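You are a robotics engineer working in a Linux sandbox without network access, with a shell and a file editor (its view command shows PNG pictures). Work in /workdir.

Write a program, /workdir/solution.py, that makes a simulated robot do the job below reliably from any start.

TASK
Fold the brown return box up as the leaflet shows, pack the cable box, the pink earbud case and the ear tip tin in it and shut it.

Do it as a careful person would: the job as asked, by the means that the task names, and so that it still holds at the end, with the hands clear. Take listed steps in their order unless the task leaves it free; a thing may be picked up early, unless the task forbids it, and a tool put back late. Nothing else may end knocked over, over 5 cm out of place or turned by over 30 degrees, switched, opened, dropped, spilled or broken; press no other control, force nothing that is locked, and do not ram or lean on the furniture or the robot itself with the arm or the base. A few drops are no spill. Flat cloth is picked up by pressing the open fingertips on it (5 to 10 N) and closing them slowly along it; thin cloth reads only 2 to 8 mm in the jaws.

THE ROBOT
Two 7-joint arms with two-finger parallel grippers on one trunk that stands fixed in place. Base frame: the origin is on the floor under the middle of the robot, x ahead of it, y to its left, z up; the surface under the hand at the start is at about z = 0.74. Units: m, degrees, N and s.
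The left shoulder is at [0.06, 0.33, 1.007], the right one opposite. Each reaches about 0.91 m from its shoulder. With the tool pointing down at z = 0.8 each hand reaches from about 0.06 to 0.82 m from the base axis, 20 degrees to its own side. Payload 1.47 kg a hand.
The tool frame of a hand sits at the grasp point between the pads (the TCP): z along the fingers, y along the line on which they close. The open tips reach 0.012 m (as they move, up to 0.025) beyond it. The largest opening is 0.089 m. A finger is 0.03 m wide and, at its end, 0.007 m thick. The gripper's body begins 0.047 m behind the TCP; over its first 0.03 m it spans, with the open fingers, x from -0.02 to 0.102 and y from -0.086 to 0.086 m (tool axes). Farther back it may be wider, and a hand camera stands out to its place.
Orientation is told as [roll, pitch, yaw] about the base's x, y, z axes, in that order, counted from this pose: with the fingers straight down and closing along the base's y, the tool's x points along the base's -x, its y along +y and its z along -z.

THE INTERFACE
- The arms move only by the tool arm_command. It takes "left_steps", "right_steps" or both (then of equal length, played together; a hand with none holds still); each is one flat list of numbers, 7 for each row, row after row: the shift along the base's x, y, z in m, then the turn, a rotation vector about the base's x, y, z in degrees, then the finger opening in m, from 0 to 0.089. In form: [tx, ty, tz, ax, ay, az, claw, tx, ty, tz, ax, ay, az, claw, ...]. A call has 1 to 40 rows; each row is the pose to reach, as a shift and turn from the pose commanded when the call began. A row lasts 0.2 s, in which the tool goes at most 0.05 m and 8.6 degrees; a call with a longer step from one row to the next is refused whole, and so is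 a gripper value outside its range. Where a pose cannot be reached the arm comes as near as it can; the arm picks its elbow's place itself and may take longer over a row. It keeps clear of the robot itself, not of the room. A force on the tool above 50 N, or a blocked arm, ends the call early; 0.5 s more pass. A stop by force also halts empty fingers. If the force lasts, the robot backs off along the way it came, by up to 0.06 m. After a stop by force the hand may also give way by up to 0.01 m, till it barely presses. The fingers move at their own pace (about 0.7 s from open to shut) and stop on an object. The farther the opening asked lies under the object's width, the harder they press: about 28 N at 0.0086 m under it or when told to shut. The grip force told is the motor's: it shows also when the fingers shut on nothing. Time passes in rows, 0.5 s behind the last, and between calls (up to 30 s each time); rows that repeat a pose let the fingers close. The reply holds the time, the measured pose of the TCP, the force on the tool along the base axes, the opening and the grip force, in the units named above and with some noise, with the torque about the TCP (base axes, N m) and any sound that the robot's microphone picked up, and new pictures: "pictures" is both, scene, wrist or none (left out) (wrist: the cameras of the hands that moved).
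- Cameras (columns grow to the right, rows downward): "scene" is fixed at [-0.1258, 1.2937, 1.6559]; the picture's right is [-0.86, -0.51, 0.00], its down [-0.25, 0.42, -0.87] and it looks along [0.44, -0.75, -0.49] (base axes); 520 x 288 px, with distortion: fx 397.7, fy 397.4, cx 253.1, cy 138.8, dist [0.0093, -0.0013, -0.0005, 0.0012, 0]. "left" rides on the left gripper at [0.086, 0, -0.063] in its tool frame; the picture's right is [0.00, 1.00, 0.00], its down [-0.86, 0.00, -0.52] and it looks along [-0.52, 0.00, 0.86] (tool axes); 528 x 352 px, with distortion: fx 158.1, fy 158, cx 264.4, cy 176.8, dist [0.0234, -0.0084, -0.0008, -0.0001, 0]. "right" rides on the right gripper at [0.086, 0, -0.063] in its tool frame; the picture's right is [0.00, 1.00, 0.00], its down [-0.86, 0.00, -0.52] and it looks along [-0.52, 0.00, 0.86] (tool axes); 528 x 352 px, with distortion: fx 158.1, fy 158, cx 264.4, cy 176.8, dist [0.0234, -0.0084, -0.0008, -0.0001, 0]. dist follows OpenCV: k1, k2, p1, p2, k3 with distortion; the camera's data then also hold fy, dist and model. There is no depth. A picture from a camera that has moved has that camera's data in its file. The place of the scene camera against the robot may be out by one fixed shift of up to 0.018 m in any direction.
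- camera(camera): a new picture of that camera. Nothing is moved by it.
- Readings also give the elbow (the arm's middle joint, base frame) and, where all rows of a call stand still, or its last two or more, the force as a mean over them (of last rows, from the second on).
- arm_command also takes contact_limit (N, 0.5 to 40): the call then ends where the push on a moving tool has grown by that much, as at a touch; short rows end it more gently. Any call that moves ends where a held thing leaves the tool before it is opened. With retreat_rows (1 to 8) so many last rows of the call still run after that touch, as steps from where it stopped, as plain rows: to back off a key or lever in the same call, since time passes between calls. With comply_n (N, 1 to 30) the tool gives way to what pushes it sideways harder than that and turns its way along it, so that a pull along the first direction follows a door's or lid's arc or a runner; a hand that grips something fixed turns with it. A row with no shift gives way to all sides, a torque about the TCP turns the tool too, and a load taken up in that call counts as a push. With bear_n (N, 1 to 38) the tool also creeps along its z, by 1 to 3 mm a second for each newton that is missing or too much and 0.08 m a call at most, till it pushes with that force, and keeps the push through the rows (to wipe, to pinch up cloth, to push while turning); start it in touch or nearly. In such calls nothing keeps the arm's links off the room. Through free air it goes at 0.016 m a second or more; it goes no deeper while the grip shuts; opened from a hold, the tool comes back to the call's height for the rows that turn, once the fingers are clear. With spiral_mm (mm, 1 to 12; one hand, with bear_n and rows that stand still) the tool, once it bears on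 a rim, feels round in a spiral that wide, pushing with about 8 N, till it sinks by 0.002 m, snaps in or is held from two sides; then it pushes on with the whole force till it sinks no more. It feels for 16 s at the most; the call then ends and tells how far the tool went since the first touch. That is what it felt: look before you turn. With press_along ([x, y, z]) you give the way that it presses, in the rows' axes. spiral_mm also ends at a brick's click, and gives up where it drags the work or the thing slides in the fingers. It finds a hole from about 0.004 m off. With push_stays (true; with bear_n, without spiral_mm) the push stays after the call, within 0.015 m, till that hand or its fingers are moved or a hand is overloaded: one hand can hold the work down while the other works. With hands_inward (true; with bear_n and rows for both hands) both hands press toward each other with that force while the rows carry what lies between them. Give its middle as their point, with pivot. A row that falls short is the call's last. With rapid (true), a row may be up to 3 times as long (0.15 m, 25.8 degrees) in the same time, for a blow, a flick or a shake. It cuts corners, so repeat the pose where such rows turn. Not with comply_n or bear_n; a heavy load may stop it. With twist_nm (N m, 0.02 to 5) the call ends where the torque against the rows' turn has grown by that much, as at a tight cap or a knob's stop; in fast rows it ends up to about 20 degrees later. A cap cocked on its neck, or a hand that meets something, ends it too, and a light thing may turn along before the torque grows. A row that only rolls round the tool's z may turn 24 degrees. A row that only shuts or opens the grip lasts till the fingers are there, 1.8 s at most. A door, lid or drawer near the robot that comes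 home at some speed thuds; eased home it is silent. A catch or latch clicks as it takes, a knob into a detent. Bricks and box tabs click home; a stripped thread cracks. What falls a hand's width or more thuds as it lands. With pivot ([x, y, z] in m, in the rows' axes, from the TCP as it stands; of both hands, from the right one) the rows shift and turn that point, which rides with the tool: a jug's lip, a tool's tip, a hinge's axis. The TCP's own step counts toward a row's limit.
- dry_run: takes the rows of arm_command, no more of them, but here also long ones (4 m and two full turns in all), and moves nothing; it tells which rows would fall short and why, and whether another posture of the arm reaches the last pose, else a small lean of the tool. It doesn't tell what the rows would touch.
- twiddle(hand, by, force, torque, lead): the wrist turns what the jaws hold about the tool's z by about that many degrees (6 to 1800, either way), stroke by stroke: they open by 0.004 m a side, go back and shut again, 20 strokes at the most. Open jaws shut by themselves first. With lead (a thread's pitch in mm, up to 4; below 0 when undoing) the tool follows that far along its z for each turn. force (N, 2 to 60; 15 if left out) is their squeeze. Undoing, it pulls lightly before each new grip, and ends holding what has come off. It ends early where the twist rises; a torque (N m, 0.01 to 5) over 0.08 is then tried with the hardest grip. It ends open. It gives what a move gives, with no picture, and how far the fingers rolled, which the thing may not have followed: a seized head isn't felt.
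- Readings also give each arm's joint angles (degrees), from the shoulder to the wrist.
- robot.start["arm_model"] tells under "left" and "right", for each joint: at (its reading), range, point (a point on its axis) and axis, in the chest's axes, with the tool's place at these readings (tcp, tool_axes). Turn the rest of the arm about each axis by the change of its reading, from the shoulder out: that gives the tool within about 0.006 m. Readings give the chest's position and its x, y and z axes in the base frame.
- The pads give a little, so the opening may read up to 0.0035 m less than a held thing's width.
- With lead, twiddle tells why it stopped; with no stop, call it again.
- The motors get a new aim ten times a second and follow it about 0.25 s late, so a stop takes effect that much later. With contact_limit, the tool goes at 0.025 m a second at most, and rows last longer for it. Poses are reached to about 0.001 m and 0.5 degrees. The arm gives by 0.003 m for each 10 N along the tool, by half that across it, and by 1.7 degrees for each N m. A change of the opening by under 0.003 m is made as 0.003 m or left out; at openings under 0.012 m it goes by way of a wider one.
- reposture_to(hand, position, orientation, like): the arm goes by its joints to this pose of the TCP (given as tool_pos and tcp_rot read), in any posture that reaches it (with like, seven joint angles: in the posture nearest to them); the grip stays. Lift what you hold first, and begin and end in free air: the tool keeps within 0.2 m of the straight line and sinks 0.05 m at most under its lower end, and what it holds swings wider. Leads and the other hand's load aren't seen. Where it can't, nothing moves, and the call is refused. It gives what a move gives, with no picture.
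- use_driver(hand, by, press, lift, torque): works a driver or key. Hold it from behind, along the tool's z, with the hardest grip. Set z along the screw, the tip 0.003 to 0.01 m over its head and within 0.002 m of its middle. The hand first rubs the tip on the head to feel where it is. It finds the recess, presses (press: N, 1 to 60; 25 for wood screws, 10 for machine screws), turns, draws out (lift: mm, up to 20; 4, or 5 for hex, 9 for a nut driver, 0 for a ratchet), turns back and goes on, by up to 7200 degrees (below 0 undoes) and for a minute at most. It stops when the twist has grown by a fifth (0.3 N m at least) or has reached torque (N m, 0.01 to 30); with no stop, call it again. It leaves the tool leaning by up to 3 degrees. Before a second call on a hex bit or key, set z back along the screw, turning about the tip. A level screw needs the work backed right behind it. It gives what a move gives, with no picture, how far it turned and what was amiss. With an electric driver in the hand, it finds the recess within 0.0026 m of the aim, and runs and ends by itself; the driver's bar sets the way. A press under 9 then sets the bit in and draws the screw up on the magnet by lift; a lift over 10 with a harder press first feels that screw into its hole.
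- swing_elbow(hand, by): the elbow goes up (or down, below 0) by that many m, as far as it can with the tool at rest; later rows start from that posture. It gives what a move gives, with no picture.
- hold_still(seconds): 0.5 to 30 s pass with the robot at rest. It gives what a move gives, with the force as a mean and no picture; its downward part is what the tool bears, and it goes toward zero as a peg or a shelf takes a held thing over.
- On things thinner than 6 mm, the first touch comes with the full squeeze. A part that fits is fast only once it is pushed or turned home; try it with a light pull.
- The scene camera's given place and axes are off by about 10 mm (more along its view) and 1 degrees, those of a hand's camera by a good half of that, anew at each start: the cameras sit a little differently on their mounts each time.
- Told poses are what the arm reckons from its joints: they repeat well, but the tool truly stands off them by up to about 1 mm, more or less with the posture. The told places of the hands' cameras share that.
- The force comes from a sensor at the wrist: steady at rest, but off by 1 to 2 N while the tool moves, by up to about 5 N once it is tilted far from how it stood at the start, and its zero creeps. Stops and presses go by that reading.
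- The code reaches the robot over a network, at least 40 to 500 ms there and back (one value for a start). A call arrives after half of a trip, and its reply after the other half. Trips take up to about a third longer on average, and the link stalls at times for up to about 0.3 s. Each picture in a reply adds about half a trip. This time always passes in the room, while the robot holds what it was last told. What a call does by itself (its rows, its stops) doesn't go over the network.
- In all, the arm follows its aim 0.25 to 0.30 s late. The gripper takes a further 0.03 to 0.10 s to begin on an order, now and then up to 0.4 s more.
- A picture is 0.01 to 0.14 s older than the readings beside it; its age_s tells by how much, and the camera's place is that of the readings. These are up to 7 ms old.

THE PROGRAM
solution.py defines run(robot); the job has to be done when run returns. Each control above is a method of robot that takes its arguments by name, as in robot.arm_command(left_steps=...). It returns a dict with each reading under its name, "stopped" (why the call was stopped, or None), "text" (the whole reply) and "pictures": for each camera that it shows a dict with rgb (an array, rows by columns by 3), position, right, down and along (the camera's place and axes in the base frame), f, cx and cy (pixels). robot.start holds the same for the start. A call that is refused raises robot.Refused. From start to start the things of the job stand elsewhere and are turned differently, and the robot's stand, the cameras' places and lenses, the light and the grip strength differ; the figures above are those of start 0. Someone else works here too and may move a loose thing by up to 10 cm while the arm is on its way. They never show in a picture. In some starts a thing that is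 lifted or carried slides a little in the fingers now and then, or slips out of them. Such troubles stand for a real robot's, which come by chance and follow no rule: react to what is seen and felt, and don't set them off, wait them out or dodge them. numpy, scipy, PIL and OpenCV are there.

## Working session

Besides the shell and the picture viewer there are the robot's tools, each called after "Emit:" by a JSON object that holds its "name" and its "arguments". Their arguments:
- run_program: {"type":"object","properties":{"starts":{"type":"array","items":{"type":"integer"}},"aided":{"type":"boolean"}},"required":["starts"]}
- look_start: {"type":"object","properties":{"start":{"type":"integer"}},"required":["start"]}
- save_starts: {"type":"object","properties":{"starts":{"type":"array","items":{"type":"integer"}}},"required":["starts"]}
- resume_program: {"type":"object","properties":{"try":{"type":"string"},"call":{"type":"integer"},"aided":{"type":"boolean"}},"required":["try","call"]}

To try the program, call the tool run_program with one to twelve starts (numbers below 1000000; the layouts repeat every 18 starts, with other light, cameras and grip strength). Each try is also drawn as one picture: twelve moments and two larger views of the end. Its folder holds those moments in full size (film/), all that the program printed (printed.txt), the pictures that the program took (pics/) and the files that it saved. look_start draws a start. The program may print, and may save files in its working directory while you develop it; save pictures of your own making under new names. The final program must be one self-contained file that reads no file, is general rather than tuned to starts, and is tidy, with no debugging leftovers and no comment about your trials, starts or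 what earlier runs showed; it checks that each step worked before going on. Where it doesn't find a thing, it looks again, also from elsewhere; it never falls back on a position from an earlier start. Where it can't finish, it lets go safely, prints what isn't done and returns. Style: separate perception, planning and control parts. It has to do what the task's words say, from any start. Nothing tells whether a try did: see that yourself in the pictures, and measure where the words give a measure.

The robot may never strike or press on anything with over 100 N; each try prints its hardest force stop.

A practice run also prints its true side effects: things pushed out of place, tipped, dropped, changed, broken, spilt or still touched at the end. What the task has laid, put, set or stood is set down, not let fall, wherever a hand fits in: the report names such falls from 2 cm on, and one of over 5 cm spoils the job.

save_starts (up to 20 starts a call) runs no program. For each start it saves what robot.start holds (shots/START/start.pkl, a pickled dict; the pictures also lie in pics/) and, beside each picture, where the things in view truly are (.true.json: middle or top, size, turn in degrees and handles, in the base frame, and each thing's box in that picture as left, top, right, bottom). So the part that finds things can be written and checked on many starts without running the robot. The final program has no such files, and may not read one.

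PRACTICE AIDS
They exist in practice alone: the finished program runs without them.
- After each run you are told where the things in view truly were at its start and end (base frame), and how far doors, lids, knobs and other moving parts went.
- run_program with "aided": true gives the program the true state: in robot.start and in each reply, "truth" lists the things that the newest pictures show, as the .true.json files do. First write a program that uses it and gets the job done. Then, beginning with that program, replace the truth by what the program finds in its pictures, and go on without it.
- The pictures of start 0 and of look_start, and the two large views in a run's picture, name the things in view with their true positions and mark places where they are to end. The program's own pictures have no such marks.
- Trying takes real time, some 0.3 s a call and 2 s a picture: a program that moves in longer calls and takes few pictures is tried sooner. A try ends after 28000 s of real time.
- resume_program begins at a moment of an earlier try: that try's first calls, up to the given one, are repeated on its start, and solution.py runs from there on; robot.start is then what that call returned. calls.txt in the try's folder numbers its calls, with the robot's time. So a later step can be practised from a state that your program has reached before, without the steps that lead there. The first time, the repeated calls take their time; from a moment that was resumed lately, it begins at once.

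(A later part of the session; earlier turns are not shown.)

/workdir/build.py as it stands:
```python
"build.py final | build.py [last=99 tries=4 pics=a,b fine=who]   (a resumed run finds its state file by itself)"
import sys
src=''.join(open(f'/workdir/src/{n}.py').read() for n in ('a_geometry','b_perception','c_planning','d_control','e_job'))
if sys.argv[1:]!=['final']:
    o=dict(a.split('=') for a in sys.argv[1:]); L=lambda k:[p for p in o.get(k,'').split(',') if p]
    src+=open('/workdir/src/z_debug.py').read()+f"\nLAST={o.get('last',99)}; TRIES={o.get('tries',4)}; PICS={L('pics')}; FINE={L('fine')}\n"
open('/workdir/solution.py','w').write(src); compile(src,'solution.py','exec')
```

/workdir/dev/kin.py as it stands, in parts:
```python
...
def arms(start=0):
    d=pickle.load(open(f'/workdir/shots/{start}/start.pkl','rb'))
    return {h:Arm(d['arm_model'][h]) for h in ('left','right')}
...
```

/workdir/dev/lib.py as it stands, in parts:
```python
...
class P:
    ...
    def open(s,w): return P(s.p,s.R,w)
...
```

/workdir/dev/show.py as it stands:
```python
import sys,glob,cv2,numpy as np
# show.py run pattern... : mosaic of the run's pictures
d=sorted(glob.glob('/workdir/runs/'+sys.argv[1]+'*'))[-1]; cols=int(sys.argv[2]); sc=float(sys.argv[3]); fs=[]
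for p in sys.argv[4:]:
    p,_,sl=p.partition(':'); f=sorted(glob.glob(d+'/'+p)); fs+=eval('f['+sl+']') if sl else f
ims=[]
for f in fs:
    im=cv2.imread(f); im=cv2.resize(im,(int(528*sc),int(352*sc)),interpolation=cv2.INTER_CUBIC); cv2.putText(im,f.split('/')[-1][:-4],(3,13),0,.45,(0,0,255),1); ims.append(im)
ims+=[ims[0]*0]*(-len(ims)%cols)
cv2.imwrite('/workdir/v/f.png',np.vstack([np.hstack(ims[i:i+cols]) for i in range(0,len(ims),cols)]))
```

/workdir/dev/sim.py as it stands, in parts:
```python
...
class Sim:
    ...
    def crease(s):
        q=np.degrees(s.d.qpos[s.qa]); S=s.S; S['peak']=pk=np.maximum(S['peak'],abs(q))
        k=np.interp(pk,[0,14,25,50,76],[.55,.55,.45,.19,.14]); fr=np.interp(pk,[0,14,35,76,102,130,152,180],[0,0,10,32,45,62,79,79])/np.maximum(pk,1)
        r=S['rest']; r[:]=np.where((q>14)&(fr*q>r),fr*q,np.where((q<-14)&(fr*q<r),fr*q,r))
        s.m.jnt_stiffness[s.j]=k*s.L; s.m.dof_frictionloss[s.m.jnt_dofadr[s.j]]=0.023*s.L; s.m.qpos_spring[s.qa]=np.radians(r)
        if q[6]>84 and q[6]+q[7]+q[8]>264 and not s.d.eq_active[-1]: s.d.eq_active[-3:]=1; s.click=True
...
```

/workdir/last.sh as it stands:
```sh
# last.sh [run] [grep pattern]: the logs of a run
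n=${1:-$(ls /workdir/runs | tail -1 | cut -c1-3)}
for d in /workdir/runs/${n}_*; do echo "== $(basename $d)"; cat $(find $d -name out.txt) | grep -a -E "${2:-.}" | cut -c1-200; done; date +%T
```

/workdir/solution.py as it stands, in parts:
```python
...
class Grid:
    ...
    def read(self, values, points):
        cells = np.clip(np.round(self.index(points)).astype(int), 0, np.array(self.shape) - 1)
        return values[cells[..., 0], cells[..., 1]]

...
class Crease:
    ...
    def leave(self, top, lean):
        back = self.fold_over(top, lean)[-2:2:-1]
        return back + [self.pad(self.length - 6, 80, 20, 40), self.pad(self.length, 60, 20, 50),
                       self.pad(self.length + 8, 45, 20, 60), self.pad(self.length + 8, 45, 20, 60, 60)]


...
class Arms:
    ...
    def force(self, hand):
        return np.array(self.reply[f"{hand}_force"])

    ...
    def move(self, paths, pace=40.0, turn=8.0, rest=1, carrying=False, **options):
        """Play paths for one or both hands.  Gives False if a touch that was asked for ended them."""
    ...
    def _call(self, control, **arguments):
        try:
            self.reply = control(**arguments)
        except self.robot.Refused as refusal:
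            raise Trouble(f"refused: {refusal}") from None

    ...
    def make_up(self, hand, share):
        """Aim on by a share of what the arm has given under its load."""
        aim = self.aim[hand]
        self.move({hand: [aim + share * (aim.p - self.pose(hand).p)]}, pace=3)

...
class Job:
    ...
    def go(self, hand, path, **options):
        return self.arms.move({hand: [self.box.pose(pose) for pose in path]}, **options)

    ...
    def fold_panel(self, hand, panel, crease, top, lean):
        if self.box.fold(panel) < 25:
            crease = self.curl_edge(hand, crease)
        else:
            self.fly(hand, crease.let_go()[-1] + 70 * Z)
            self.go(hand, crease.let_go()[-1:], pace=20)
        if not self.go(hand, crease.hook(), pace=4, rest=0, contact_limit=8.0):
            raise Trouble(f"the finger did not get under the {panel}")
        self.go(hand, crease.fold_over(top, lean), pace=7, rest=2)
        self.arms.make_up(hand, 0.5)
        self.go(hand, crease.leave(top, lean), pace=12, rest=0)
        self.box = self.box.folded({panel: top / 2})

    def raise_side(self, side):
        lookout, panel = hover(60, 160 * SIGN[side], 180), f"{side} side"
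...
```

```bash
cd /workdir; ./last.sh 043 | cut -c1-170
```

```text
== 043_start11
resumed 041_start11/state_04.pkl 1
[4] fold the back ears in call 81 t=0 cpu=0 (463,-6,-90)
  #85 see R q0.88 mv2.5 err(-1,-1,0) lb=-21 ls=78 rb=-25 rs=83 | LS=77 RS=80 LF=-21 RF=-26 LB=-22 RB=-27
  #87 press L e(-1,-1,-4) F(3,0,31)  
  #89 see R q0.90 mv0.4 err(-1,-1,0) lb=-21 ls=78 rb=-24 rs=82 | 
  #91 fold_ears:305 LB=158 
  #92 fold_ears:306 LB=82 
  #94 fold_ears:305 RB=159 
  #95 fold_ears:306 RB=83 
  #97 see R q0.87 mv0.2 err(-2,-1,0) lb=80 ls=78 rb=81 rs=80 | 
[5] fold the front ears in call 97 t=214 cpu=4 (465,-4,-90)
  #98 travel L e(-6,-8,-18)  
  #103 see L q0.82 mv4.0 err(-4,-1,0) lf=-22 ls=79 rf=-29 rs=79 | 
  #105 press R e(1,0,-4) F(-1,3,31) J(-25,34,52,136,17,10,2)  
  #107 see L q0.82 mv0.4 err(-4,-1,0) lf=-22 ls=79 rf=-30 rs=79 | 
  #109 fold_ears:305 LS=72 LF=154 
  #110 fold_ears:306 LF=80 
  #112 fold_ears:305 RS=73 RF=154 
  #113 fold_ears:306 RF=81 
  #115 see L q0.82 mv0.6 err(-4,-1,0) lf=82 ls=73 rf=90 rs=74 | 
[6] raise the front wall call 115 t=263 cpu=9 (464,-1,-90)
  #117 see L q0.85 mv0.3 err(-4,-1,0) fw=1 iw=1 wt=0 | 
  #119 raise_front_wall:317 L e(-1,2,1) F(1,5,0) LS=92 
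  #120 raise_front_wall:318 LS=78 
  #122 raise_front_wall:317 L e(1,-2,0) RS=92 
  #123 raise_front_wall:318 RS=79 
  #126 feel_desk 0.8
  #128 curl_edge:231 L e(-5,1,2) F(-9,1,3) w45.9 WT=27 IW=15 
  #129 curl_edge:233 WT=9 IW=2 
  #130 raise_front_wall:321 FW=11 WT=17 IW=6 
  #131 raise_front_wall:323 LS=75 RS=77 LF=89 RF=89 FW=88 WT=10 IW=2 
  #132 raise_front_wall:324 LF=80 RF=81 FW=42 
  #135 see L q0.56 mv2.7 err(-2,-1,0) fw=43 iw=7 wt=5 | 
[7] lock the inner wall call 135 t=316 cpu=12 (463,-4,-90)
  #138 lock_inner_wall:336 L e(0,3,7) F(-3,0,12) w41.6 LS=77 LF=99 RF=101 FW=85 WT=37 IW=48 
  #139 pinch_walls:355 L e(3,3,6) F(0,3,9) w41.6 LS=81 RS=81 LF=95 RF=96 FW=81 WT=32 IW=69 
  #140 pinch_walls:357 L e(2,4,5) F(0,3,8) w40.9 LF=92 RF=94 FW=80 WT=30 IW=72 
  #141 pinch_walls:357 L e(1,3,3) F(1,5,4) w40.3 IW=74 
  #142 pinch_walls:357 L e(0,3,1) F(1,5,2) w39.6 LF=91 WT=27 IW=77 
  #143 pinch_walls:357 L e(0,2,2) F(0,4,2) w34.3 RS=82 LF=94 RF=96 FW=82 
  #144 pinch_walls:355 L e(4,2,7) F(2,1,10) w34.7 LF=89 RF=89 FW=86 WT=36 IW=67 
  #145 pinch_walls:357 L e(4,2,6) F(4,3,8) w34.3  
  #146 pinch_walls:357 L e(3,2,4) F(4,4,6) w34.3  
  #147 pinch_walls:357 L e(2,2,3) F(0,2,4) w30.7 WT=32 IW=74 
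  #148 pinch_walls:357 L w30.0  
  #149 pinch_walls:355 L e(4,1,6) F(3,-1,10) w39.3 FW=84 IW=71 
  #150 pinch_walls:357 L e(3,1,5) F(2,1,8) w38.3 FW=82 
  #151 pinch_walls:357 L e(2,1,3) F(3,1,6) w38.0  
  #152 pinch_walls:357 L e(2,1,2) w37.6  
  #153 pinch_walls:357 L w34.7 IW=74 
lock the inner wall: the inner wall does not close on the ears
FAILED lock the inner wall
12:03:55
```

```bash
cd /workdir; grep -n "^def " dev/steps.py; sed -n '/^def upright/,/^def /p' dev/steps.py; sed -n '/^def side(/,/^def /p' dev/steps.py;  sed -n '/^def over/,/^def /p' dev/steps.py; for r in 019 024 028; do ./last.sh $r | grep -a -E "LS|RS|==" | cut -c1-190 | head -14; done
```

```text
4:def fing(p,n,lean,w,side,yaw,roll=0):
9:def snap(g,tag):
11:def hold(g,h,q,force=22):
14:def catch(g,h,hinge,n,L,yaw,end=40,lean=36,w=36):
26:def side(g,sg,top=135):
34:def ear(g,sg,e):
42:def up(g,h,q=None):
46:def sides(g,top=168):
50:def ears(g):
54:def front_up(g):
60:def I(psi,r,lean,w=None,v=0):
64:def front_over(g):
73:def upright(g):
79:def polar(H,n,yaw,z0=0,side=1):
82:def touch(g,h,q):
87:def base(g,x,y,z,yaw=180,w=89):
89:def move_item(g,h,name,x,y,yaw,wid):
93:def carry(g,h,x,y,yaw,tilt=20,lift=35):
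102:def front(g,T='wrist'):
113:def over(g,T='wrist'):
122:def seat(g,T='wrist'):
125:def back(g,T='wrist'):
140:def tipup(g,T='wrist',top=91,end=38):
148:def hem(g,h,H,n,yaw,L,top,T='wrist',pre=5.5,lean=22):
161:def wings(g):
169:def outward(g,h,p):
171:def hold(g,h,q,force=33):
175:def hem(g,h,H,n,yaw,L,top,T='wrist',pre=7.5,lean=22):
188:def wings(g):
196:def reach(g,h,p): return np.linalg.norm((g.o+g.B@np.array(p)/1000-[.06,.33 if h=='left' else -.33,0])[:2])
197:def comp(g,h,p):
200:def hold(g,h,q,force=32):
204:def hem(g,h,H,n,yaw,L,top,T='wrist',lean=22,w=44,F=9):
221:def wings(g):
229:def untip(g,a0=36,T='wrist'):
234:def sc(a): return np.sin(np.radians(a)),np.cos(np.radians(a))
235:def close(g,T='wrist'):
262:def close(g,T='wrist'):
def upright(g):
    q=lambda sg,v,z:tip([0,sg*v,z],ori(180,0,sg*10),50,y=-sg*25)
    g.go(left=[q(1,128,90),q(1,128,36)],right=[q(-1,128,90),q(-1,128,36)])
    g.go(left=q(1,91,36),right=q(-1,91,36),step=6,hold=2,tag='upright',pictures='wrist')
    g.go(left=[q(1,115,36),q(1,115,90)],right=[q(-1,115,36),q(-1,115,90)],step=12,tag='rel',pictures='wrist')

def polar(H,n,yaw,z0=0,side=1):
def side(g,sg,top=135):
    h=HAND[sg]; pad0=catch(g,h,(0,sg*91.5),(0,sg),50.3,180,42,18); pad=lambda r,a,l,z=0:pad0(r,a,l,z,36)
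    g.go(**{h:[pad(42,0,38,6.5),pad(40,20,38),pad(38,35,38),pad(36,55,38)]},step=4,hold=1,tag='under',pictures='wrist'); snap(g,'under')
    over=lambda a,r=36:pad0(r,a,np.interp(a,[60,170],[38,16]),np.interp(a,[60,130,170],[1.5,1.5,4]),np.interp(a,[120,150],[36,22]))
    g.go(**{h:[over(a) for a in np.linspace(60,130,7)[1:]]},step=8,hold=1,tag='130',pictures='wrist')
    for a in (140,150,160,top): g.go(**{h:over(a,38)},step=3,hold=2,tag=f'{a}',pictures='wrist')
    snap(g,'over')
    g.go(**{h:[over(a,38) for a in (150,130)]+[pad(40,105,25),pad(45,70,25),pad(55,50,25),pad(55,50,25,50)]},step=12,hold=1,tag='rel',pictures='wrist')
def ear(g,sg,e):
def over(g,T='wrist'):
    n=(-1,0); C=lambda u,z,l,w=0: fing([u,0,z],n,l,w,-1,-90)
    g.go(left=[C(-155,115,35),C(-155,60,35)],hold=1,tag='pre',pictures=T)
    for u,z,l in ((-120,60,35),(-95,72,32),(-75,82,28),(-55,85,24),(-42,83,22)): g.go(left=C(u,z,l),step=5,hold=1,tag=f'C{u}',pictures=T)
    for psi,r,l,w in ((40,37,22,20),(50,37,22,55),(75,38,22,55),(100,38,20,None),(125,37,14,None),(150,36,6,None),(170,36,2,None)):
        g.go(left=I(psi,r,l,w),step=4,hold=1,tag=f'{psi}',pictures=T)
    g.go(left=tip([-58,0,16],ori(-90),4),hold=3,tag='pinch',pictures=T)
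    g.go(left=tip([-58,0,16],ori(-90),25),hold=3,tag='open',pictures=T)

def seat(g,T='wrist'):
== 019_start12
== 024_start12
#12 grip: R w2.7 LS=89 RS=84 LF=92 RF=90 LB=92 RB=91
#13 lift: R F(0,0,-2) w2.7 RS=61 |box (1,-2,22,0,9)
#15 down: R w2.7 RS=88 |box (2,0,2,0,0)
== 028_start12
#3 125: L e(1,1,3) F(-1,1,4) RS=90 WT=92
#4 140: L e(1,1,5) F(-3,0,7) LS=90 WT=98 IW=37
```

```bash
cd /workdir; sed -n '34,53p' dev/steps.py; for r in 015 017 018 019; do for d in runs/${r}_*; do echo == $d; cat $d/printed.txt $d/out.txt 2>/dev/null | grep -a -E "LS=|RS=" | cut -c1-140 | tail -22; done; done
```

```text
def ear(g,sg,e):
    h=HAND[sg]; I=lambda x,v,z,l,w: fing([e*(58.3+x),sg*v,z],(0,sg),l,w,-1,180)
    g.go(**{h:[I(45,160,75,25,0),I(45,153,10,25,0)]})
    arc=[I(46*np.cos(a)+16,102-46*np.sin(a),10+6*max(a,0)/1.57,25,0) for a in np.radians([-45,-20,0,20,40,60,80])]
    g.go(**{h:arc},step=10,hold=1,tag='ear80',pictures='wrist'); snap(g,'ear')
    g.go(**{h:[I(22,55,20,18,30),I(20,52,24,8,70),I(5,52,24,8,70),I(-14,54,24,8,65),I(-28,64,24,8,48)]},step=10,hold=1,tag='ear130',pictures='wrist'); snap(g,'ear')
    g.go(**{h:[I(-32,77,24,6,28),I(-32,86,24,4,PINCH)]},step=8,hold=3,tag='pinch',pictures='wrist'); snap(g,'pinch')
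    g.go(**{h:[I(-32,72,26,6,36),I(-28,58,28,8,56),I(-14,54,45,8,60),I(-14,54,80,8,60)]},step=12,hold=1,tag='rel',pictures='wrist')
def up(g,h,q=None):
    g.go(**{h:g.at(h)+[0,0,90]},hold=1); g.sync(h)
    if q is not None: g.go(**{h:q})
park=lambda sg,w=89:tip([0,sg*190,110],ori(180),w)
def sides(g,top=168):
    g.go(left=park(1)+[0,0,40],right=park(-1)+[0,0,40])
    hold(g,'right',tip([0,-20,0],ori(180,0,-22),y=+6)); side(g,1,top); g.go(left=park(1)); up(g,'right',park(-1))
    hold(g,'left',tip([0,25,0],ori(180,0,20),y=-6)); side(g,-1,top)
def ears(g):
    ear(g,-1,-1); ear(g,-1,1); g.go(right=park(-1)); up(g,'left',park(1))
    hold(g,'right',tip([0,-25,0],ori(180,0,-20),y=+6)); ear(g,1,-1); ear(g,1,1); g.go(left=park(1)); up(g,'right',park(-1))

== runs/015_start12
#34 140: R err[0.3, -2.9, 1.7] F[-2.3, -4.9, 2.6] w27.5 LS=87 RS=136 LF=-33 RF=-4 LB=-33 RB=-4 | box [1, -2, 1] yaw 0 tilt 0
#35 150: R err[0.7, -4.2, 3.7] F[-2.9, -6.1, 7.0] w22.8 LS=87 RS=142 LF=-33 RF=-16 LB=-33 RB=-16 | box [1, -2, 1] yaw 0 tilt 0
#36 160: R err[0.9, -5.5, 5.9] F[-4.9, -7.3, 11.6] w22.8 LS=87 RS=147 LF=-33 RF=-28 LB=-33 RB=-28 | box [1, -2, 1] yaw 0 tilt 0
#37 168: R err[0.9, -6.7, 6.4] F[-3.9, -8.1, 12.0] w23.1 LS=87 RS=153 LF=-33 RF=-48 LB=-33 RB=-48 | box [1, -2, 1] yaw 0 tilt 0
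#38 rel: R err[0.2, 0.2, -0.2] F[0.2, -1.0, -1.3] w36.4 LS=87 RS=86 LF=-33 RF=-27 LB=-33 RB=-27 | box [1, -2, 1] yaw 0 tilt 0
#40 ear80: R err[0.4, 0.2, -0.3] F[-0.9, -0.4, -1.0] w0.0 LS=87 RS=83 LF=-33 RF=78 LB=-33 RB=-27 | box [2, -2, 1] yaw 0 tilt 0
#41 ear130: R err[0.3, -0.5, -0.6] F[-0.6, 0.2, -0.3] w47.9 LS=87 RS=80 LF=-33 RF=144 LB=-33 RB=-27 | box [2, -2, 1] yaw 0 tilt 0
#42 pinch: R err[0.4, -0.1, 0.2] F[0.2, 0.4, 0.0] w11.2 LS=87 RS=85 LF=-33 RF=170 LB=-33 RB=-27 | box [2, -2, 1] yaw 0 tilt 0
#43 rel: R err[0.6, 0.0, -0.0] F[0.0, -0.1, -0.4] w58.5 LS=87 RS=80 LF=-33 RF=91 LB=-33 RB=-27 | box [2, -2, 1] yaw 0 tilt 0
#45 ear80: R err[-0.1, 0.1, -0.6] F[0.7, -1.0, -1.6] w0.0 LS=87 RS=82 LF=-33 RF=91 LB=-33 RB=82 | box [2, -2, 1] yaw 0 tilt 0
#46 ear130: R err[0.6, 0.0, -0.8] F[-0.1, 0.4, -0.4] w47.6 LS=87 RS=78 LF=-33 RF=91 LB=-33 RB=144 | box [2, -2, 1] yaw 0 tilt 0
#47 pinch: R err[0.4, -0.4, -0.4] F[-0.2, -0.4, -0.4] w10.9 LS=87 RS=85 LF=-33 RF=91 LB=-33 RB=171 | box [2, -2, 1] yaw 0 tilt 0
#48 rel: R err[0.5, -0.3, -0.1] F[-0.1, -0.4, -0.1] w61.2 LS=87 RS=70 LF=-33 RF=91 LB=-33 RB=91 | box [2, -2, 1] yaw 0 tilt 0
#55 ear80: L err[-0.1, 0.6, 0.9] F[-0.7, -0.1, -0.5] w0.0 LS=83 RS=70 LF=75 RF=91 LB=-33 RB=91 | box [2, -2, 1] yaw 0 tilt 0
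#56 ear130: L err[-0.2, -0.2, 1.2] F[-0.1, -0.6, 0.0] w47.9 LS=81 RS=70 LF=146 RF=91 LB=-33 RB=91 | box [2, -2, 1] yaw 0 tilt 0
#57 pinch: L err[-0.3, -0.1, 0.7] F[0.5, -1.6, 0.4] w11.2 LS=81 RS=70 LF=172 RF=91 LB=-33 RB=91 | box [2, -2, 1] yaw 0 tilt 0
#58 rel: L err[0.4, 0.2, 0.9] F[-0.1, -0.3, -0.3] w58.5 LS=81 RS=70 LF=91 RF=91 LB=-33 RB=91 | box [2, -2, 1] yaw 0 tilt 0
#60 ear80: L err[-0.3, -0.1, 0.4] F[0.7, -0.5, 0.0] w0.0 LS=82 RS=70 LF=91 RF=91 LB=83 RB=91 | box [3, -2, 1] yaw 0 tilt 0
#61 ear130: L err[-0.1, -0.2, 0.7] F[0.0, -0.8, 0.0] w47.6 LS=79 RS=70 LF=91 RF=91 LB=149 RB=91 | box [3, -2, 1] yaw 0 tilt 0
#62 pinch: L err[-0.3, -0.7, -0.5] F[-0.3, -2.0, -0.3] w11.9 LS=81 RS=70 LF=91 RF=91 LB=172 RB=91 | box [3, -2, 1] yaw 0 tilt 0
#63 rel: L err[-0.0, 0.8, 0.8] F[0.0, -0.1, -0.3] w61.2 LS=70 RS=70 LF=91 RF=91 LB=92 RB=91 | box [3, -2, 1] yaw 0 tilt 0
#67 ears: LS=70 RS=70 LF=91 RF=91 LB=92 RB=91 | box [3, -2, 1] yaw 0 tilt 0
== runs/017_start12
#2 upright: L err[0.2, -0.3, -0.4] F[-0.2, 1.0, -0.3] w50.0 R err[0.1, -0.6, 0.0] F[-0.1, -1.7, -0.7] w50.7 LS=92 RS=92 LF=91 RF=91 LB=92 RB
#3 rel: L err[-0.5, -0.2, 0.4] F[0.1, -0.2, -0.5] w49.6 R err[0.1, -0.1, -0.9] F[-0.0, -0.1, -0.6] w50.3 LS=89 RS=87 LF=91 RF=91 LB=92 RB=91
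#10 arc: R err[9.9, -103.8, -70.6] F[0.0, -0.1, -0.1] w88.7 LS=89 RS=87 LF=91 RF=91 LB=92 RB=91 | box [1, 0, 1] yaw 0 tilt 0
#11 off: R err[103.4, -103.9, 97.9] F[0.1, -0.2, -0.2] w88.7 LS=89 RS=87 LF=91 RF=91 LB=92 RB=91 | box [1, 0, 1] yaw 0 tilt 0
#12 up: R err[-8.4, -103.4, 14.0] F[0.0, 0.0, -0.1] w84.7 LS=89 RS=87 LF=91 RF=91 LB=92 RB=91 | box [1, 0, 1] yaw 0 tilt 0
#13 25: R err[-23.7, -103.4, 19.6] F[0.2, -0.0, -0.2] w0.0 LS=88 RS=87 LF=91 RF=91 LB=92 RB=91 | box [1, -3, 1] yaw 0 tilt 0
#14 75: R err[-38.4, -103.6, 49.9] F[-0.1, -0.0, -0.3] w40.5 LS=88 RS=87 LF=91 RF=91 LB=92 RB=91 | box [1, -3, 1] yaw 0 tilt 0
#16 100: R err[-40.7, -103.9, 62.6] F[0.0, 0.0, -0.1] w54.4 LS=88 RS=87 LF=91 RF=91 LB=92 RB=91 | box [1, -3, 1] yaw 0 tilt 0
#17 125: R err[-40.0, -102.5, 70.9] F[0.4, 0.3, -0.4] w46.2 LS=88 RS=87 LF=91 RF=91 LB=92 RB=91 | box [1, -3, 1] yaw 0 tilt 0
#18 150: R err[-36.4, -102.8, 76.5] F[-0.0, -0.1, 0.0] w38.4 LS=88 RS=87 LF=91 RF=91 LB=92 RB=91 | box [1, -3, 1] yaw 0 tilt 0
#19 170: R err[-32.9, -101.7, 79.5] F[0.2, -0.1, -0.2] w25.5 LS=88 RS=87 LF=91 RF=91 LB=92 RB=91 | box [1, -3, 1] yaw 0 tilt 0
#20 pinch: R err[-32.0, -101.8, 80.1] F[0.2, -0.1, 0.0] w12.2 LS=88 RS=87 LF=91 RF=91 LB=92 RB=91 | box [1, -3, 1] yaw 0 tilt 0
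#21 open: R err[-32.0, -101.8, 79.8] F[0.2, -0.2, 0.0] w8.8 LS=88 RS=87 LF=91 RF=91 LB=92 RB=91 | box [1, -3, 1] yaw 0 tilt 0
== runs/018_start12
== runs/019_start12
#46 ear130: R err[0.5, 0.1, -0.2] F[0.4, 0.1, -0.4] w47.6 LS=88 RS=79 LF=-32 RF=90 LB=-32 RB=144 | box [2, -2, 1] yaw 0 tilt 0
#47 pinch: R err[0.5, -0.0, -0.9] F[0.2, -0.2, -0.5] w11.6 LS=88 RS=86 LF=-32 RF=90 LB=-32 RB=170 | box [2, -2, 1] yaw 0 tilt 0
#48 rel: R err[0.1, 0.4, -0.1] F[-0.0, -0.2, -0.7] w58.5 LS=88 RS=70 LF=-32 RF=90 LB=-32 RB=91 | box [2, -2, 1] yaw 0 tilt 0
#55 ear80: L err[-0.3, 0.6, 0.4] F[-0.5, 0.1, -0.3] w0.0 LS=85 RS=70 LF=74 RF=90 LB=-32 RB=91 | box [3, -3, 1] yaw 0 tilt 0
#56 ear130: L err[-0.6, -0.3, 0.7] F[-0.3, -0.8, 0.1] w48.3 LS=81 RS=70 LF=145 RF=90 LB=-32 RB=91 | box [3, -3, 1] yaw 0 tilt 0
#57 pinch: L err[-0.7, -0.2, 0.4] F[-1.5, -2.2, -0.3] w10.9 LS=81 RS=70 LF=172 RF=90 LB=-32 RB=91 | box [3, -3, 1] yaw 0 tilt 0
#58 rel: L err[-0.7, 0.1, 0.8] F[-0.1, -0.0, -0.3] w58.5 LS=81 RS=70 LF=92 RF=90 LB=-32 RB=91 | box [3, -2, 1] yaw 0 tilt 0
#60 ear80: L err[-0.4, 0.5, 0.2] F[0.9, -0.5, -0.1] w0.0 LS=82 RS=70 LF=92 RF=90 LB=84 RB=91 | box [3, -2, 1] yaw 0 tilt 0
#61 ear130: L err[-0.6, 0.1, 0.2] F[0.1, -0.9, -0.3] w47.9 LS=78 RS=70 LF=92 RF=90 LB=150 RB=91 | box [4, -2, 1] yaw 0 tilt 0
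#62 pinch: L err[-0.0, -0.5, -0.5] F[1.4, -3.5, -0.3] w12.9 LS=79 RS=70 LF=92 RF=90 LB=172 RB=91 | box [4, -2, 1] yaw 0 tilt 0
#63 rel: L err[-0.8, 0.0, 1.0] F[-0.0, -0.2, -0.3] w60.5 LS=70 RS=70 LF=92 RF=90 LB=92 RB=91 | box [4, -2, 1] yaw 0 tilt 0
#68 upright: L err[-0.2, 0.0, 0.2] F[-0.5, 1.3, -0.2] w50.0 R err[0.1, -0.4, 0.0] F[0.3, -2.1, -0.6] w50.3 LS=92 RS=92 LF=92 RF=90 LB=92 RB=
#69 rel: L err[-0.5, -0.0, 0.8] F[0.2, -0.3, -0.4] w49.6 R err[0.5, 0.3, -0.3] F[-0.1, -0.2, -1.0] w50.3 LS=89 RS=88 LF=92 RF=90 LB=92 RB=91
#70 done: L err[-0.4, -0.2, 0.8] F[0.3, -0.1, -0.1] w88.7 R err[1.1, 0.5, 0.3] F[0.3, -0.1, -0.3] w88.7 LS=89 RS=88 LF=92 RF=90 LB=92 RB=91 
#77 arc3: R err[0.1, -0.4, -0.1] F[0.2, 0.1, -0.1] w88.7 LS=89 RS=87 LF=92 RF=90 LB=92 RB=90 | box [8, 0, 2] yaw 0 tilt 0
#78 arc6: R err[-0.3, -0.6, -0.6] F[0.3, 0.2, -0.4] w88.7 LS=89 RS=87 LF=92 RF=90 LB=92 RB=90 | box [8, 0, 2] yaw 0 tilt 0
#79 arc9: R err[0.1, -0.4, -0.0] F[0.5, 0.3, -0.5] w88.7 LS=89 RS=87 LF=92 RF=90 LB=92 RB=90 | box [8, 0, 2] yaw 0 tilt 0
#80 arc12: R err[-0.2, -0.5, 0.1] F[0.3, 0.3, -0.3] w88.7 LS=89 RS=87 LF=92 RF=90 LB=92 RB=90 | box [8, 0, 2] yaw 0 tilt 0
#81 arc16: R err[0.4, -0.7, -0.5] F[0.3, 0.5, -0.7] w88.7 LS=89 RS=87 LF=92 RF=90 LB=92 RB=90 | box [8, 0, 2] yaw 0 tilt 0
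#82 arc20: R err[-0.5, -0.7, 0.6] F[0.6, 0.7, -0.9] w88.7 LS=89 RS=87 LF=92 RF=90 LB=92 RB=90 | box [8, 0, 2] yaw 0 tilt 0
#83 arc25: R err[0.0, -0.1, -0.2] F[0.4, 0.7, -1.1] w88.7 LS=89 RS=87 LF=92 RF=90 LB=92 RB=90 | box [8, 0, 2] yaw 0 tilt 0
#84 off: R err[-0.1, -0.5, 0.3] F[1.5, 1.1, -2.1] w88.7 LS=89 RS=87 LF=92 RF=90 LB=92 RB=90 | box [8, 0, 2] yaw 0 tilt 0
```

```bash
cd /workdir; python3 build.py tries=1 last=2 pics=side; python3 - <<'E'
s=open('/workdir/solution.py').read()
s=s.replace("""        self.arms.make_up(hand, 0.5)
        self.go(hand, crease.leave(top, lean), pace=12, rest=0)
""","""        self.arms.make_up(hand, 0.5)
        near = self.site.x < 470
        if hand == "right": self.arms.move({hand:[self.arms.aim[hand]]},rest=25 if near else 10)
        self.go(hand, crease.leave(top, lean), pace=3 if hand == "left" and near else 12, rest=0)
""")
open('/workdir/solution.py','w').write(s)
E
```

```text
(no output)
```

Emit:
{"name": "run_program", "arguments": {"starts": [12,0], "aided": true}}

```text
start 12: the program ran to its end; ended at 36 s after 17 calls; force stops 0; side effects: none; picture: runs/044_start12/film.png
truly, at the start (base frame, m): brown return box middle [0.469, -0.068, 0.741], turned -62.0 degrees; cable box middle [0.553, -0.308, 0.749], turned -105.0 degrees; brown return box inside top [0.471, -0.067, 0.743], turned -62.0 degrees; pink earbud case middle [0.41, 0.196, 0.751], turned 74.0 degrees; ear tip tin middle [0.385, -0.311, 0.748], turned -47.0 degrees; brown return box left side middle [0.415, 0.035, 0.741], turned to 0.0 degrees (shut 90.0, open 0.0); brown return box left front ear middle [0.337, -0.006, 0.741], turned to -0.0 degrees (shut 90.0, open 0.0); brown return box left back ear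 middle [0.491, 0.076, 0.741], turned to 0.0 degrees (shut 90.0, open 0.0); brown return box right front ear middle [0.446, -0.212, 0.741], turned to -0.0 degrees (shut 90.0, open 0.0); brown return box inner wall middle [0.343, -0.135, 0.741], turned to -0.0 degrees (shut 90.0, open 0.0); brown return box wall top middle [0.367, -0.122, 0.741], turned to -0.0 degrees (shut 90.0, open 0.0); brown return box front wall middle [0.392, -0.108, 0.741], turned to -0.0 degrees (shut 90.0, open 0.0); brown return box right side middle [0.524, -0.171, 0.741], turned to 0.0 degrees (shut 90.0, open 0.0); brown return box back wall middle [0.546, -0.027, 0.741], turned to -0.0 degrees (shut 90.0, open 0.0); brown return box left lid wing middle [0.571, 0.105, 0.741], turned to 0.0 degrees (shut 90.0, open 0.0); brown return box lid middle [0.618, 0.011, 0.741], turned to -0.0 degrees (shut 90.0, open 0.0)
truly, at the end (base frame, m): brown return box middle [0.469, -0.068, 0.741], turned -62.0 degrees; cable box middle [0.553, -0.308, 0.749], turned -105.0 degrees; brown return box inside top [0.471, -0.067, 0.743], turned -62.0 degrees; pink earbud case middle [0.447, 0.211, 0.751], turned 69.0 degrees; ear tip tin middle [0.385, -0.311, 0.748], turned -47.0 degrees; green narrow plug middle [0.529, 0.308, 0.744], turned -90.0 degrees; green lead middle [0.419, 0.334, 0.742]; brown return box left lid wing middle [0.571, 0.105, 0.741], turned to 0.0 degrees (shut 90.0, open 0.0); green wide plug middle [0.53, 0.36, 0.744], turned -90.0 degrees; brown return box left back ear middle [0.491, 0.076, 0.741], turned to 0.0 degrees (shut 90.0, open 0.0); brown return box left side middle [0.415, 0.035, 0.741], turned to 0.0 degrees (shut 90.0, open 0.0); blue narrow plug middle [0.529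, 0.426, 0.744], turned -90.0 degrees; repaired phone middle [0.701, 0.302, 0.783], turned -90.0 degrees; brown return box right front ear middle [0.446, -0.212, 0.741], turned to -0.0 degrees (shut 90.0, open 0.0); blue lead middle [0.42, 0.452, 0.742]; brown return box lid middle [0.618, 0.011, 0.741], turned to -0.0 degrees (shut 90.0, open 0.0)
truly, parts that move: brown return box left side turns from 90 (shut) to 0 (open) degrees: 0 at the start, 0 to 0 on the way, 0 at the end; brown return box left front ear turns from 90 (shut) to 0 (open) degrees: -0 at the start, -0 to -0 on the way, -0 at the end; brown return box left back ear turns from 90 (shut) to 0 (open) degrees: 0 at the start, 0 to 0 on the way, 0 at the end; brown return box right front ear turns from 90 (shut) to 0 (open) degrees: -0 at the start, -0 to -0 on the way, -0 at the end; brown return box inner wall turns from 90 (shut) to 0 (open) degrees: -0 at the start, -0 to -0 on the way, -0 at the end; brown return box wall top turns from 90 (shut) to 0 (open) degrees: -0 at the start, -0 to -0 on the way, -0 at the end; brown return box front wall turns from 90 (shut) to 0 (open) degrees: -0 at the start, -0 to -0 on the way, -0 at the end; brown return box right side turns from 90 (shut) to 0 (open) degrees: 0 at the start, 0 to 0 on the way, 0 at the end

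start 0: the program ran to its end; ended at 170 s after 79 calls; force stops 0; side effects: return box right side is still touched; picture: runs/044_start0/film.png
truly, at the start (base frame, m): brown return box middle [0.584, 0.054, 0.741], turned -83.0 degrees; cable box middle [0.682, -0.189, 0.749], turned -42.0 degrees; brown return box inside top [0.585, 0.054, 0.743], turned -83.0 degrees; pink earbud case middle [0.472, 0.31, 0.751], turned 129.0 degrees; ear tip tin middle [0.434, -0.07, 0.748], turned -87.0 degrees; brown return box right front ear middle [0.51, -0.071, 0.741], turned to 0.0 degrees (shut 90.0, open 0.0); brown return box right side middle [0.597, -0.062, 0.741], turned to 0.0 degrees (shut 90.0, open 0.0); brown return box left front ear middle [0.483, 0.16, 0.741], turned to -0.0 degrees (shut 90.0, open 0.0); brown return box wall top middle [0.469, 0.041, 0.741], turned to -0.0 degrees (shut 90.0, open 0.0); brown return box front wall middle [0.497, 0.044, 0.741], turned to -0.0 degrees (shut 90.0, open 0.0); brown return box inner wall middle [0.441, 0.038, 0.741], turned to -0.0 degrees (shut 90.0, open 0.0); brown return box right back ear middle [0.682, -0.052, 0.742], turned to 0.0 degrees (shut 90.0, open 0.0); brown return box left side middle [0.57, 0.17, 0.741], turned to 0.0 degrees (shut 90.0, open 0.0); green lead middle [0.469, 0.434, 0.742]; brown return box back wall middle [0.67, 0.064, 0.741], turned to -0.0 degrees (shut 90.0, open 0.0); brown return box right lid wing middle [0.766, -0.031, 0.742], turned to 0.0 degrees (shut 90.0, open 0.0)
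truly, at the end (base frame, m): brown return box middle [0.584, 0.054, 0.742], turned -84.0 degrees; cable box middle [0.683, -0.379, 0.749], turned -43.0 degrees; brown return box inside top [0.586, 0.054, 0.743], turned -84.0 degrees; pink earbud case middle [0.472, 0.31, 0.751], turned 129.0 degrees; ear tip tin middle [0.413, -0.368, 0.748], turned -87.0 degrees; brown return box right side middle [0.594, -0.038, 0.767], turned to 87.6 degrees (shut 90.0, open 0.0); brown return box front wall middle [0.498, 0.045, 0.742], turned to 0.3 degrees (shut 90.0, open 0.0); brown return box back wall middle [0.67, 0.064, 0.742], turned to 0.5 degrees (shut 90.0, open 0.0); brown return box right back ear middle [0.675, -0.047, 0.766], turned to -39.0 degrees (shut 90.0, open 0.0); brown return box right front ear middle [0.515, -0.065, 0.766], turned to -39.0 degrees (shut 90.0, open 0.0); brown return box wall top middle [0.469, 0.042, 0.742], turned to -0.0 degrees (shut 90.0, open 0.0); brown return box left side middle [0.574, 0.149, 0.767], turned to 81.0 degrees (shut 90.0, open 0.0); brown return box inner wall middle [0.442, 0.039, 0.742], turned to -0.0 degrees (shut 90.0, open 0.0); brown return box left back ear middle [0.658, 0.164, 0.766], turned to -10.9 degrees (shut 90.0, open 0.0); brown return box left front ear middle [0.487, 0.145, 0.766], turned to -10.7 degrees (shut 90.0, open 0.0); brown return box lid middle [0.751, 0.072, 0.742], turned to -0.3 degrees (shut 90.0, open 0.0)
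truly, parts that move: brown return box right front ear turns from 90 (shut) to 0 (open) degrees: 0 at the start, -74.6 to 0 on the way, -39 at the end; brown return box right side turns from 90 (shut) to 0 (open) degrees: 0 at the start, 0 to 159.8 on the way, 87.6 at the end; brown return box left front ear turns from 90 (shut) to 0 (open) degrees: -0 at the start, -27.3 to -0 on the way, -10.7 at the end; brown return box wall top turns from 90 (shut) to 0 (open) degrees: -0 at the start, -0 to -0 on the way, -0 at the end; brown return box front wall turns from 90 (shut) to 0 (open) degrees: -0 at the start, -0 to 1.1 on the way, 0.3 at the end; brown return box inner wall turns from 90 (shut) to 0 (open) degrees: -0 at the start, -0 to -0 on the way, -0 at the end; brown return box right back ear turns from 90 (shut) to 0 (open) degrees: 0 at the start, -74.6 to 0 on the way, -39 at the end; brown return box left side turns from 90 (shut) to 0 (open) degrees: 0 at the start, 0 to 149.4 on the way, 81 at the end
```

```bash
cd /workdir; ./last.sh 044 "fold_panel|make_up|see . .*rb|see . .*lb|==" | cut -c1-170
```

```text
== 044_start0
  #49 fold_panel:244 RS=49 
  #50 fold_panel:246 R e(2,-4,9) F(-7,-9,14) RS=149 RF=-32 RB=-32 
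  #51 make_up R e(4,-2,7) F(-3,-6,11) RS=159 RF=-72 RB=-72 
  #52 fold_panel:249 R e(3,-2,7) F(-2,-6,11) RF=-75 RB=-75 
  #53 fold_panel:250 RS=90 RF=-39 RB=-39 
  #56 see R q0.94 mv0.7 err(-3,-1,0) rb=-39 rf=-42 rs=94 | 
  #73 fold_panel:244 L e(1,3,0) F(0,5,0) LS=33 RS=91 
  #74 fold_panel:246 L e(1,5,11) F(-9,12,22) LS=145 RS=87 LF=-14 LB=-14 
  #75 make_up L e(2,5,14) F(-10,14,26) LS=149 LF=-27 LB=-28 
  #76 fold_panel:250 LS=81 LF=-11 LB=-11 
  #79 see L q0.81 mv2.3 err(-2,0,0) lb=-11 lf=-11 ls=79 | 
== 044_start12
12:10:48
```

```bash
cd /workdir; cat runs/044_start12/out.txt | cut -c1-220; python3 dev/show.py 044_start12 2 1.2 'pics/*left.png:-2:' 'film/*:-2:'
```

```text
[0] find the box and the things call 0 t=0 cpu=0 None
  #10 survey earbud case (408,198,74) err(-2,2,0)
  #10 survey ear tip tin (386,-310,1) err(1,1,0)
  #10 survey cable box (552,-306,74) err(-1,2,-1)
[1] raise the right side call 10 t=17 cpu=6 (468,-68,28)
  #13 pick earbud case (409,198,75) err(-1,2,1)
  #16 pick:447 L w43.9  
  #17 put:454 L e(-73,18,0) w32.6  stopped in row 6 (left hand): the held thing left the tool; the commanded pose is now the measured one 
raise the right side: stopped in row 6 (left hand): the held thing left the tool; the commanded pose is now the measured one
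FAILED raise the right side
```

View /workdir/v/f.png

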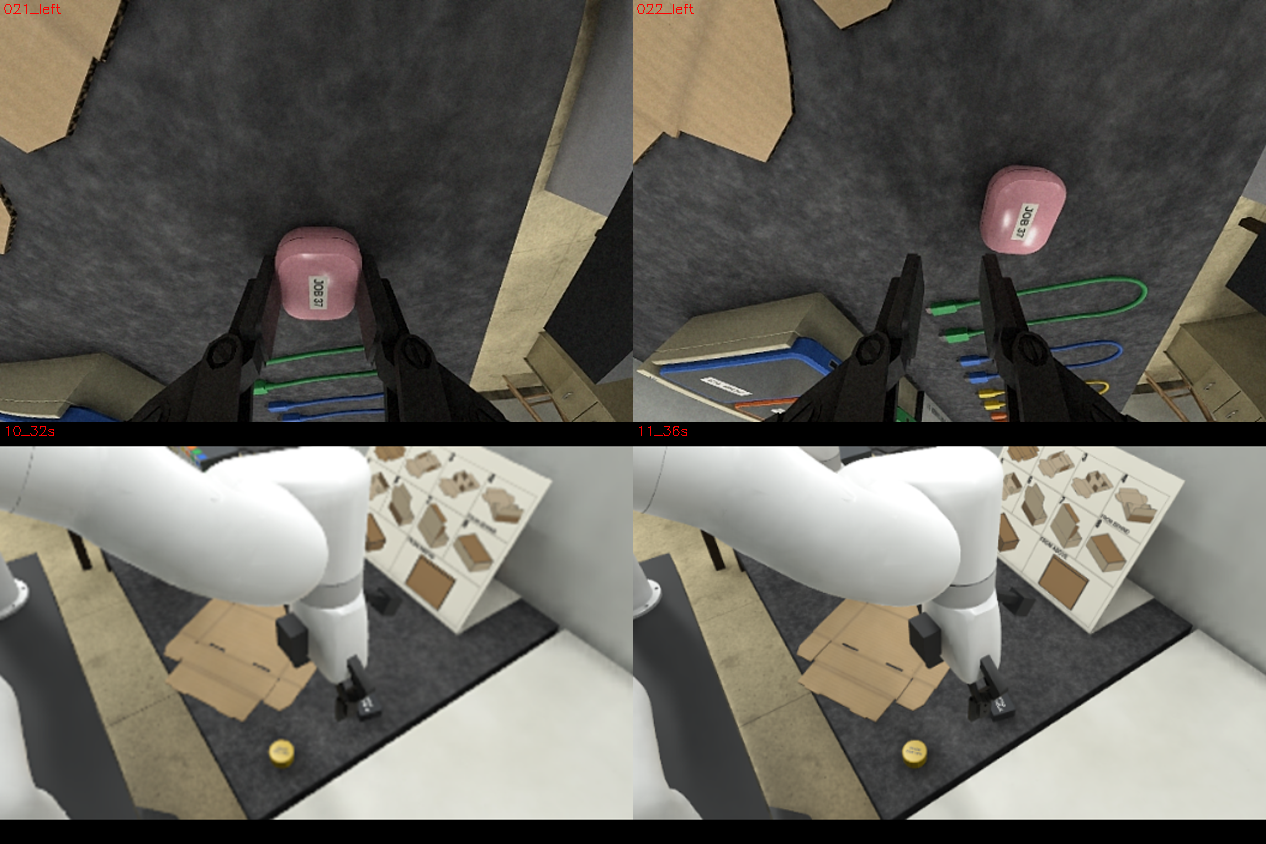

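```bash
cd /workdir; python3 build.py tries=3 last=2 pics=side; python3 - <<'E'
s=open('/workdir/solution.py').read()
s=s.replace("""        self.arms.make_up(hand, 0.5)
        self.go(hand, crease.leave(top, lean), pace=12, rest=0)
""","""        if hand == "left":
            self.arms.make_up(hand, 0.5)
            if self.arms.force(hand)[2] > 15: self.arms.make_up(hand, 0.3)
        self.arms._call(self.arms.robot.hold_still, seconds=12 if hand == "right" else 6)
        self.arms.move({hand:[self.arms.aim[hand]]},rest=0)
        self.go(hand, crease.leave(top, lean), pace=12, rest=0)
""")
open('/workdir/solution.py','w').write(s)
E
```

```text
(no output)
```

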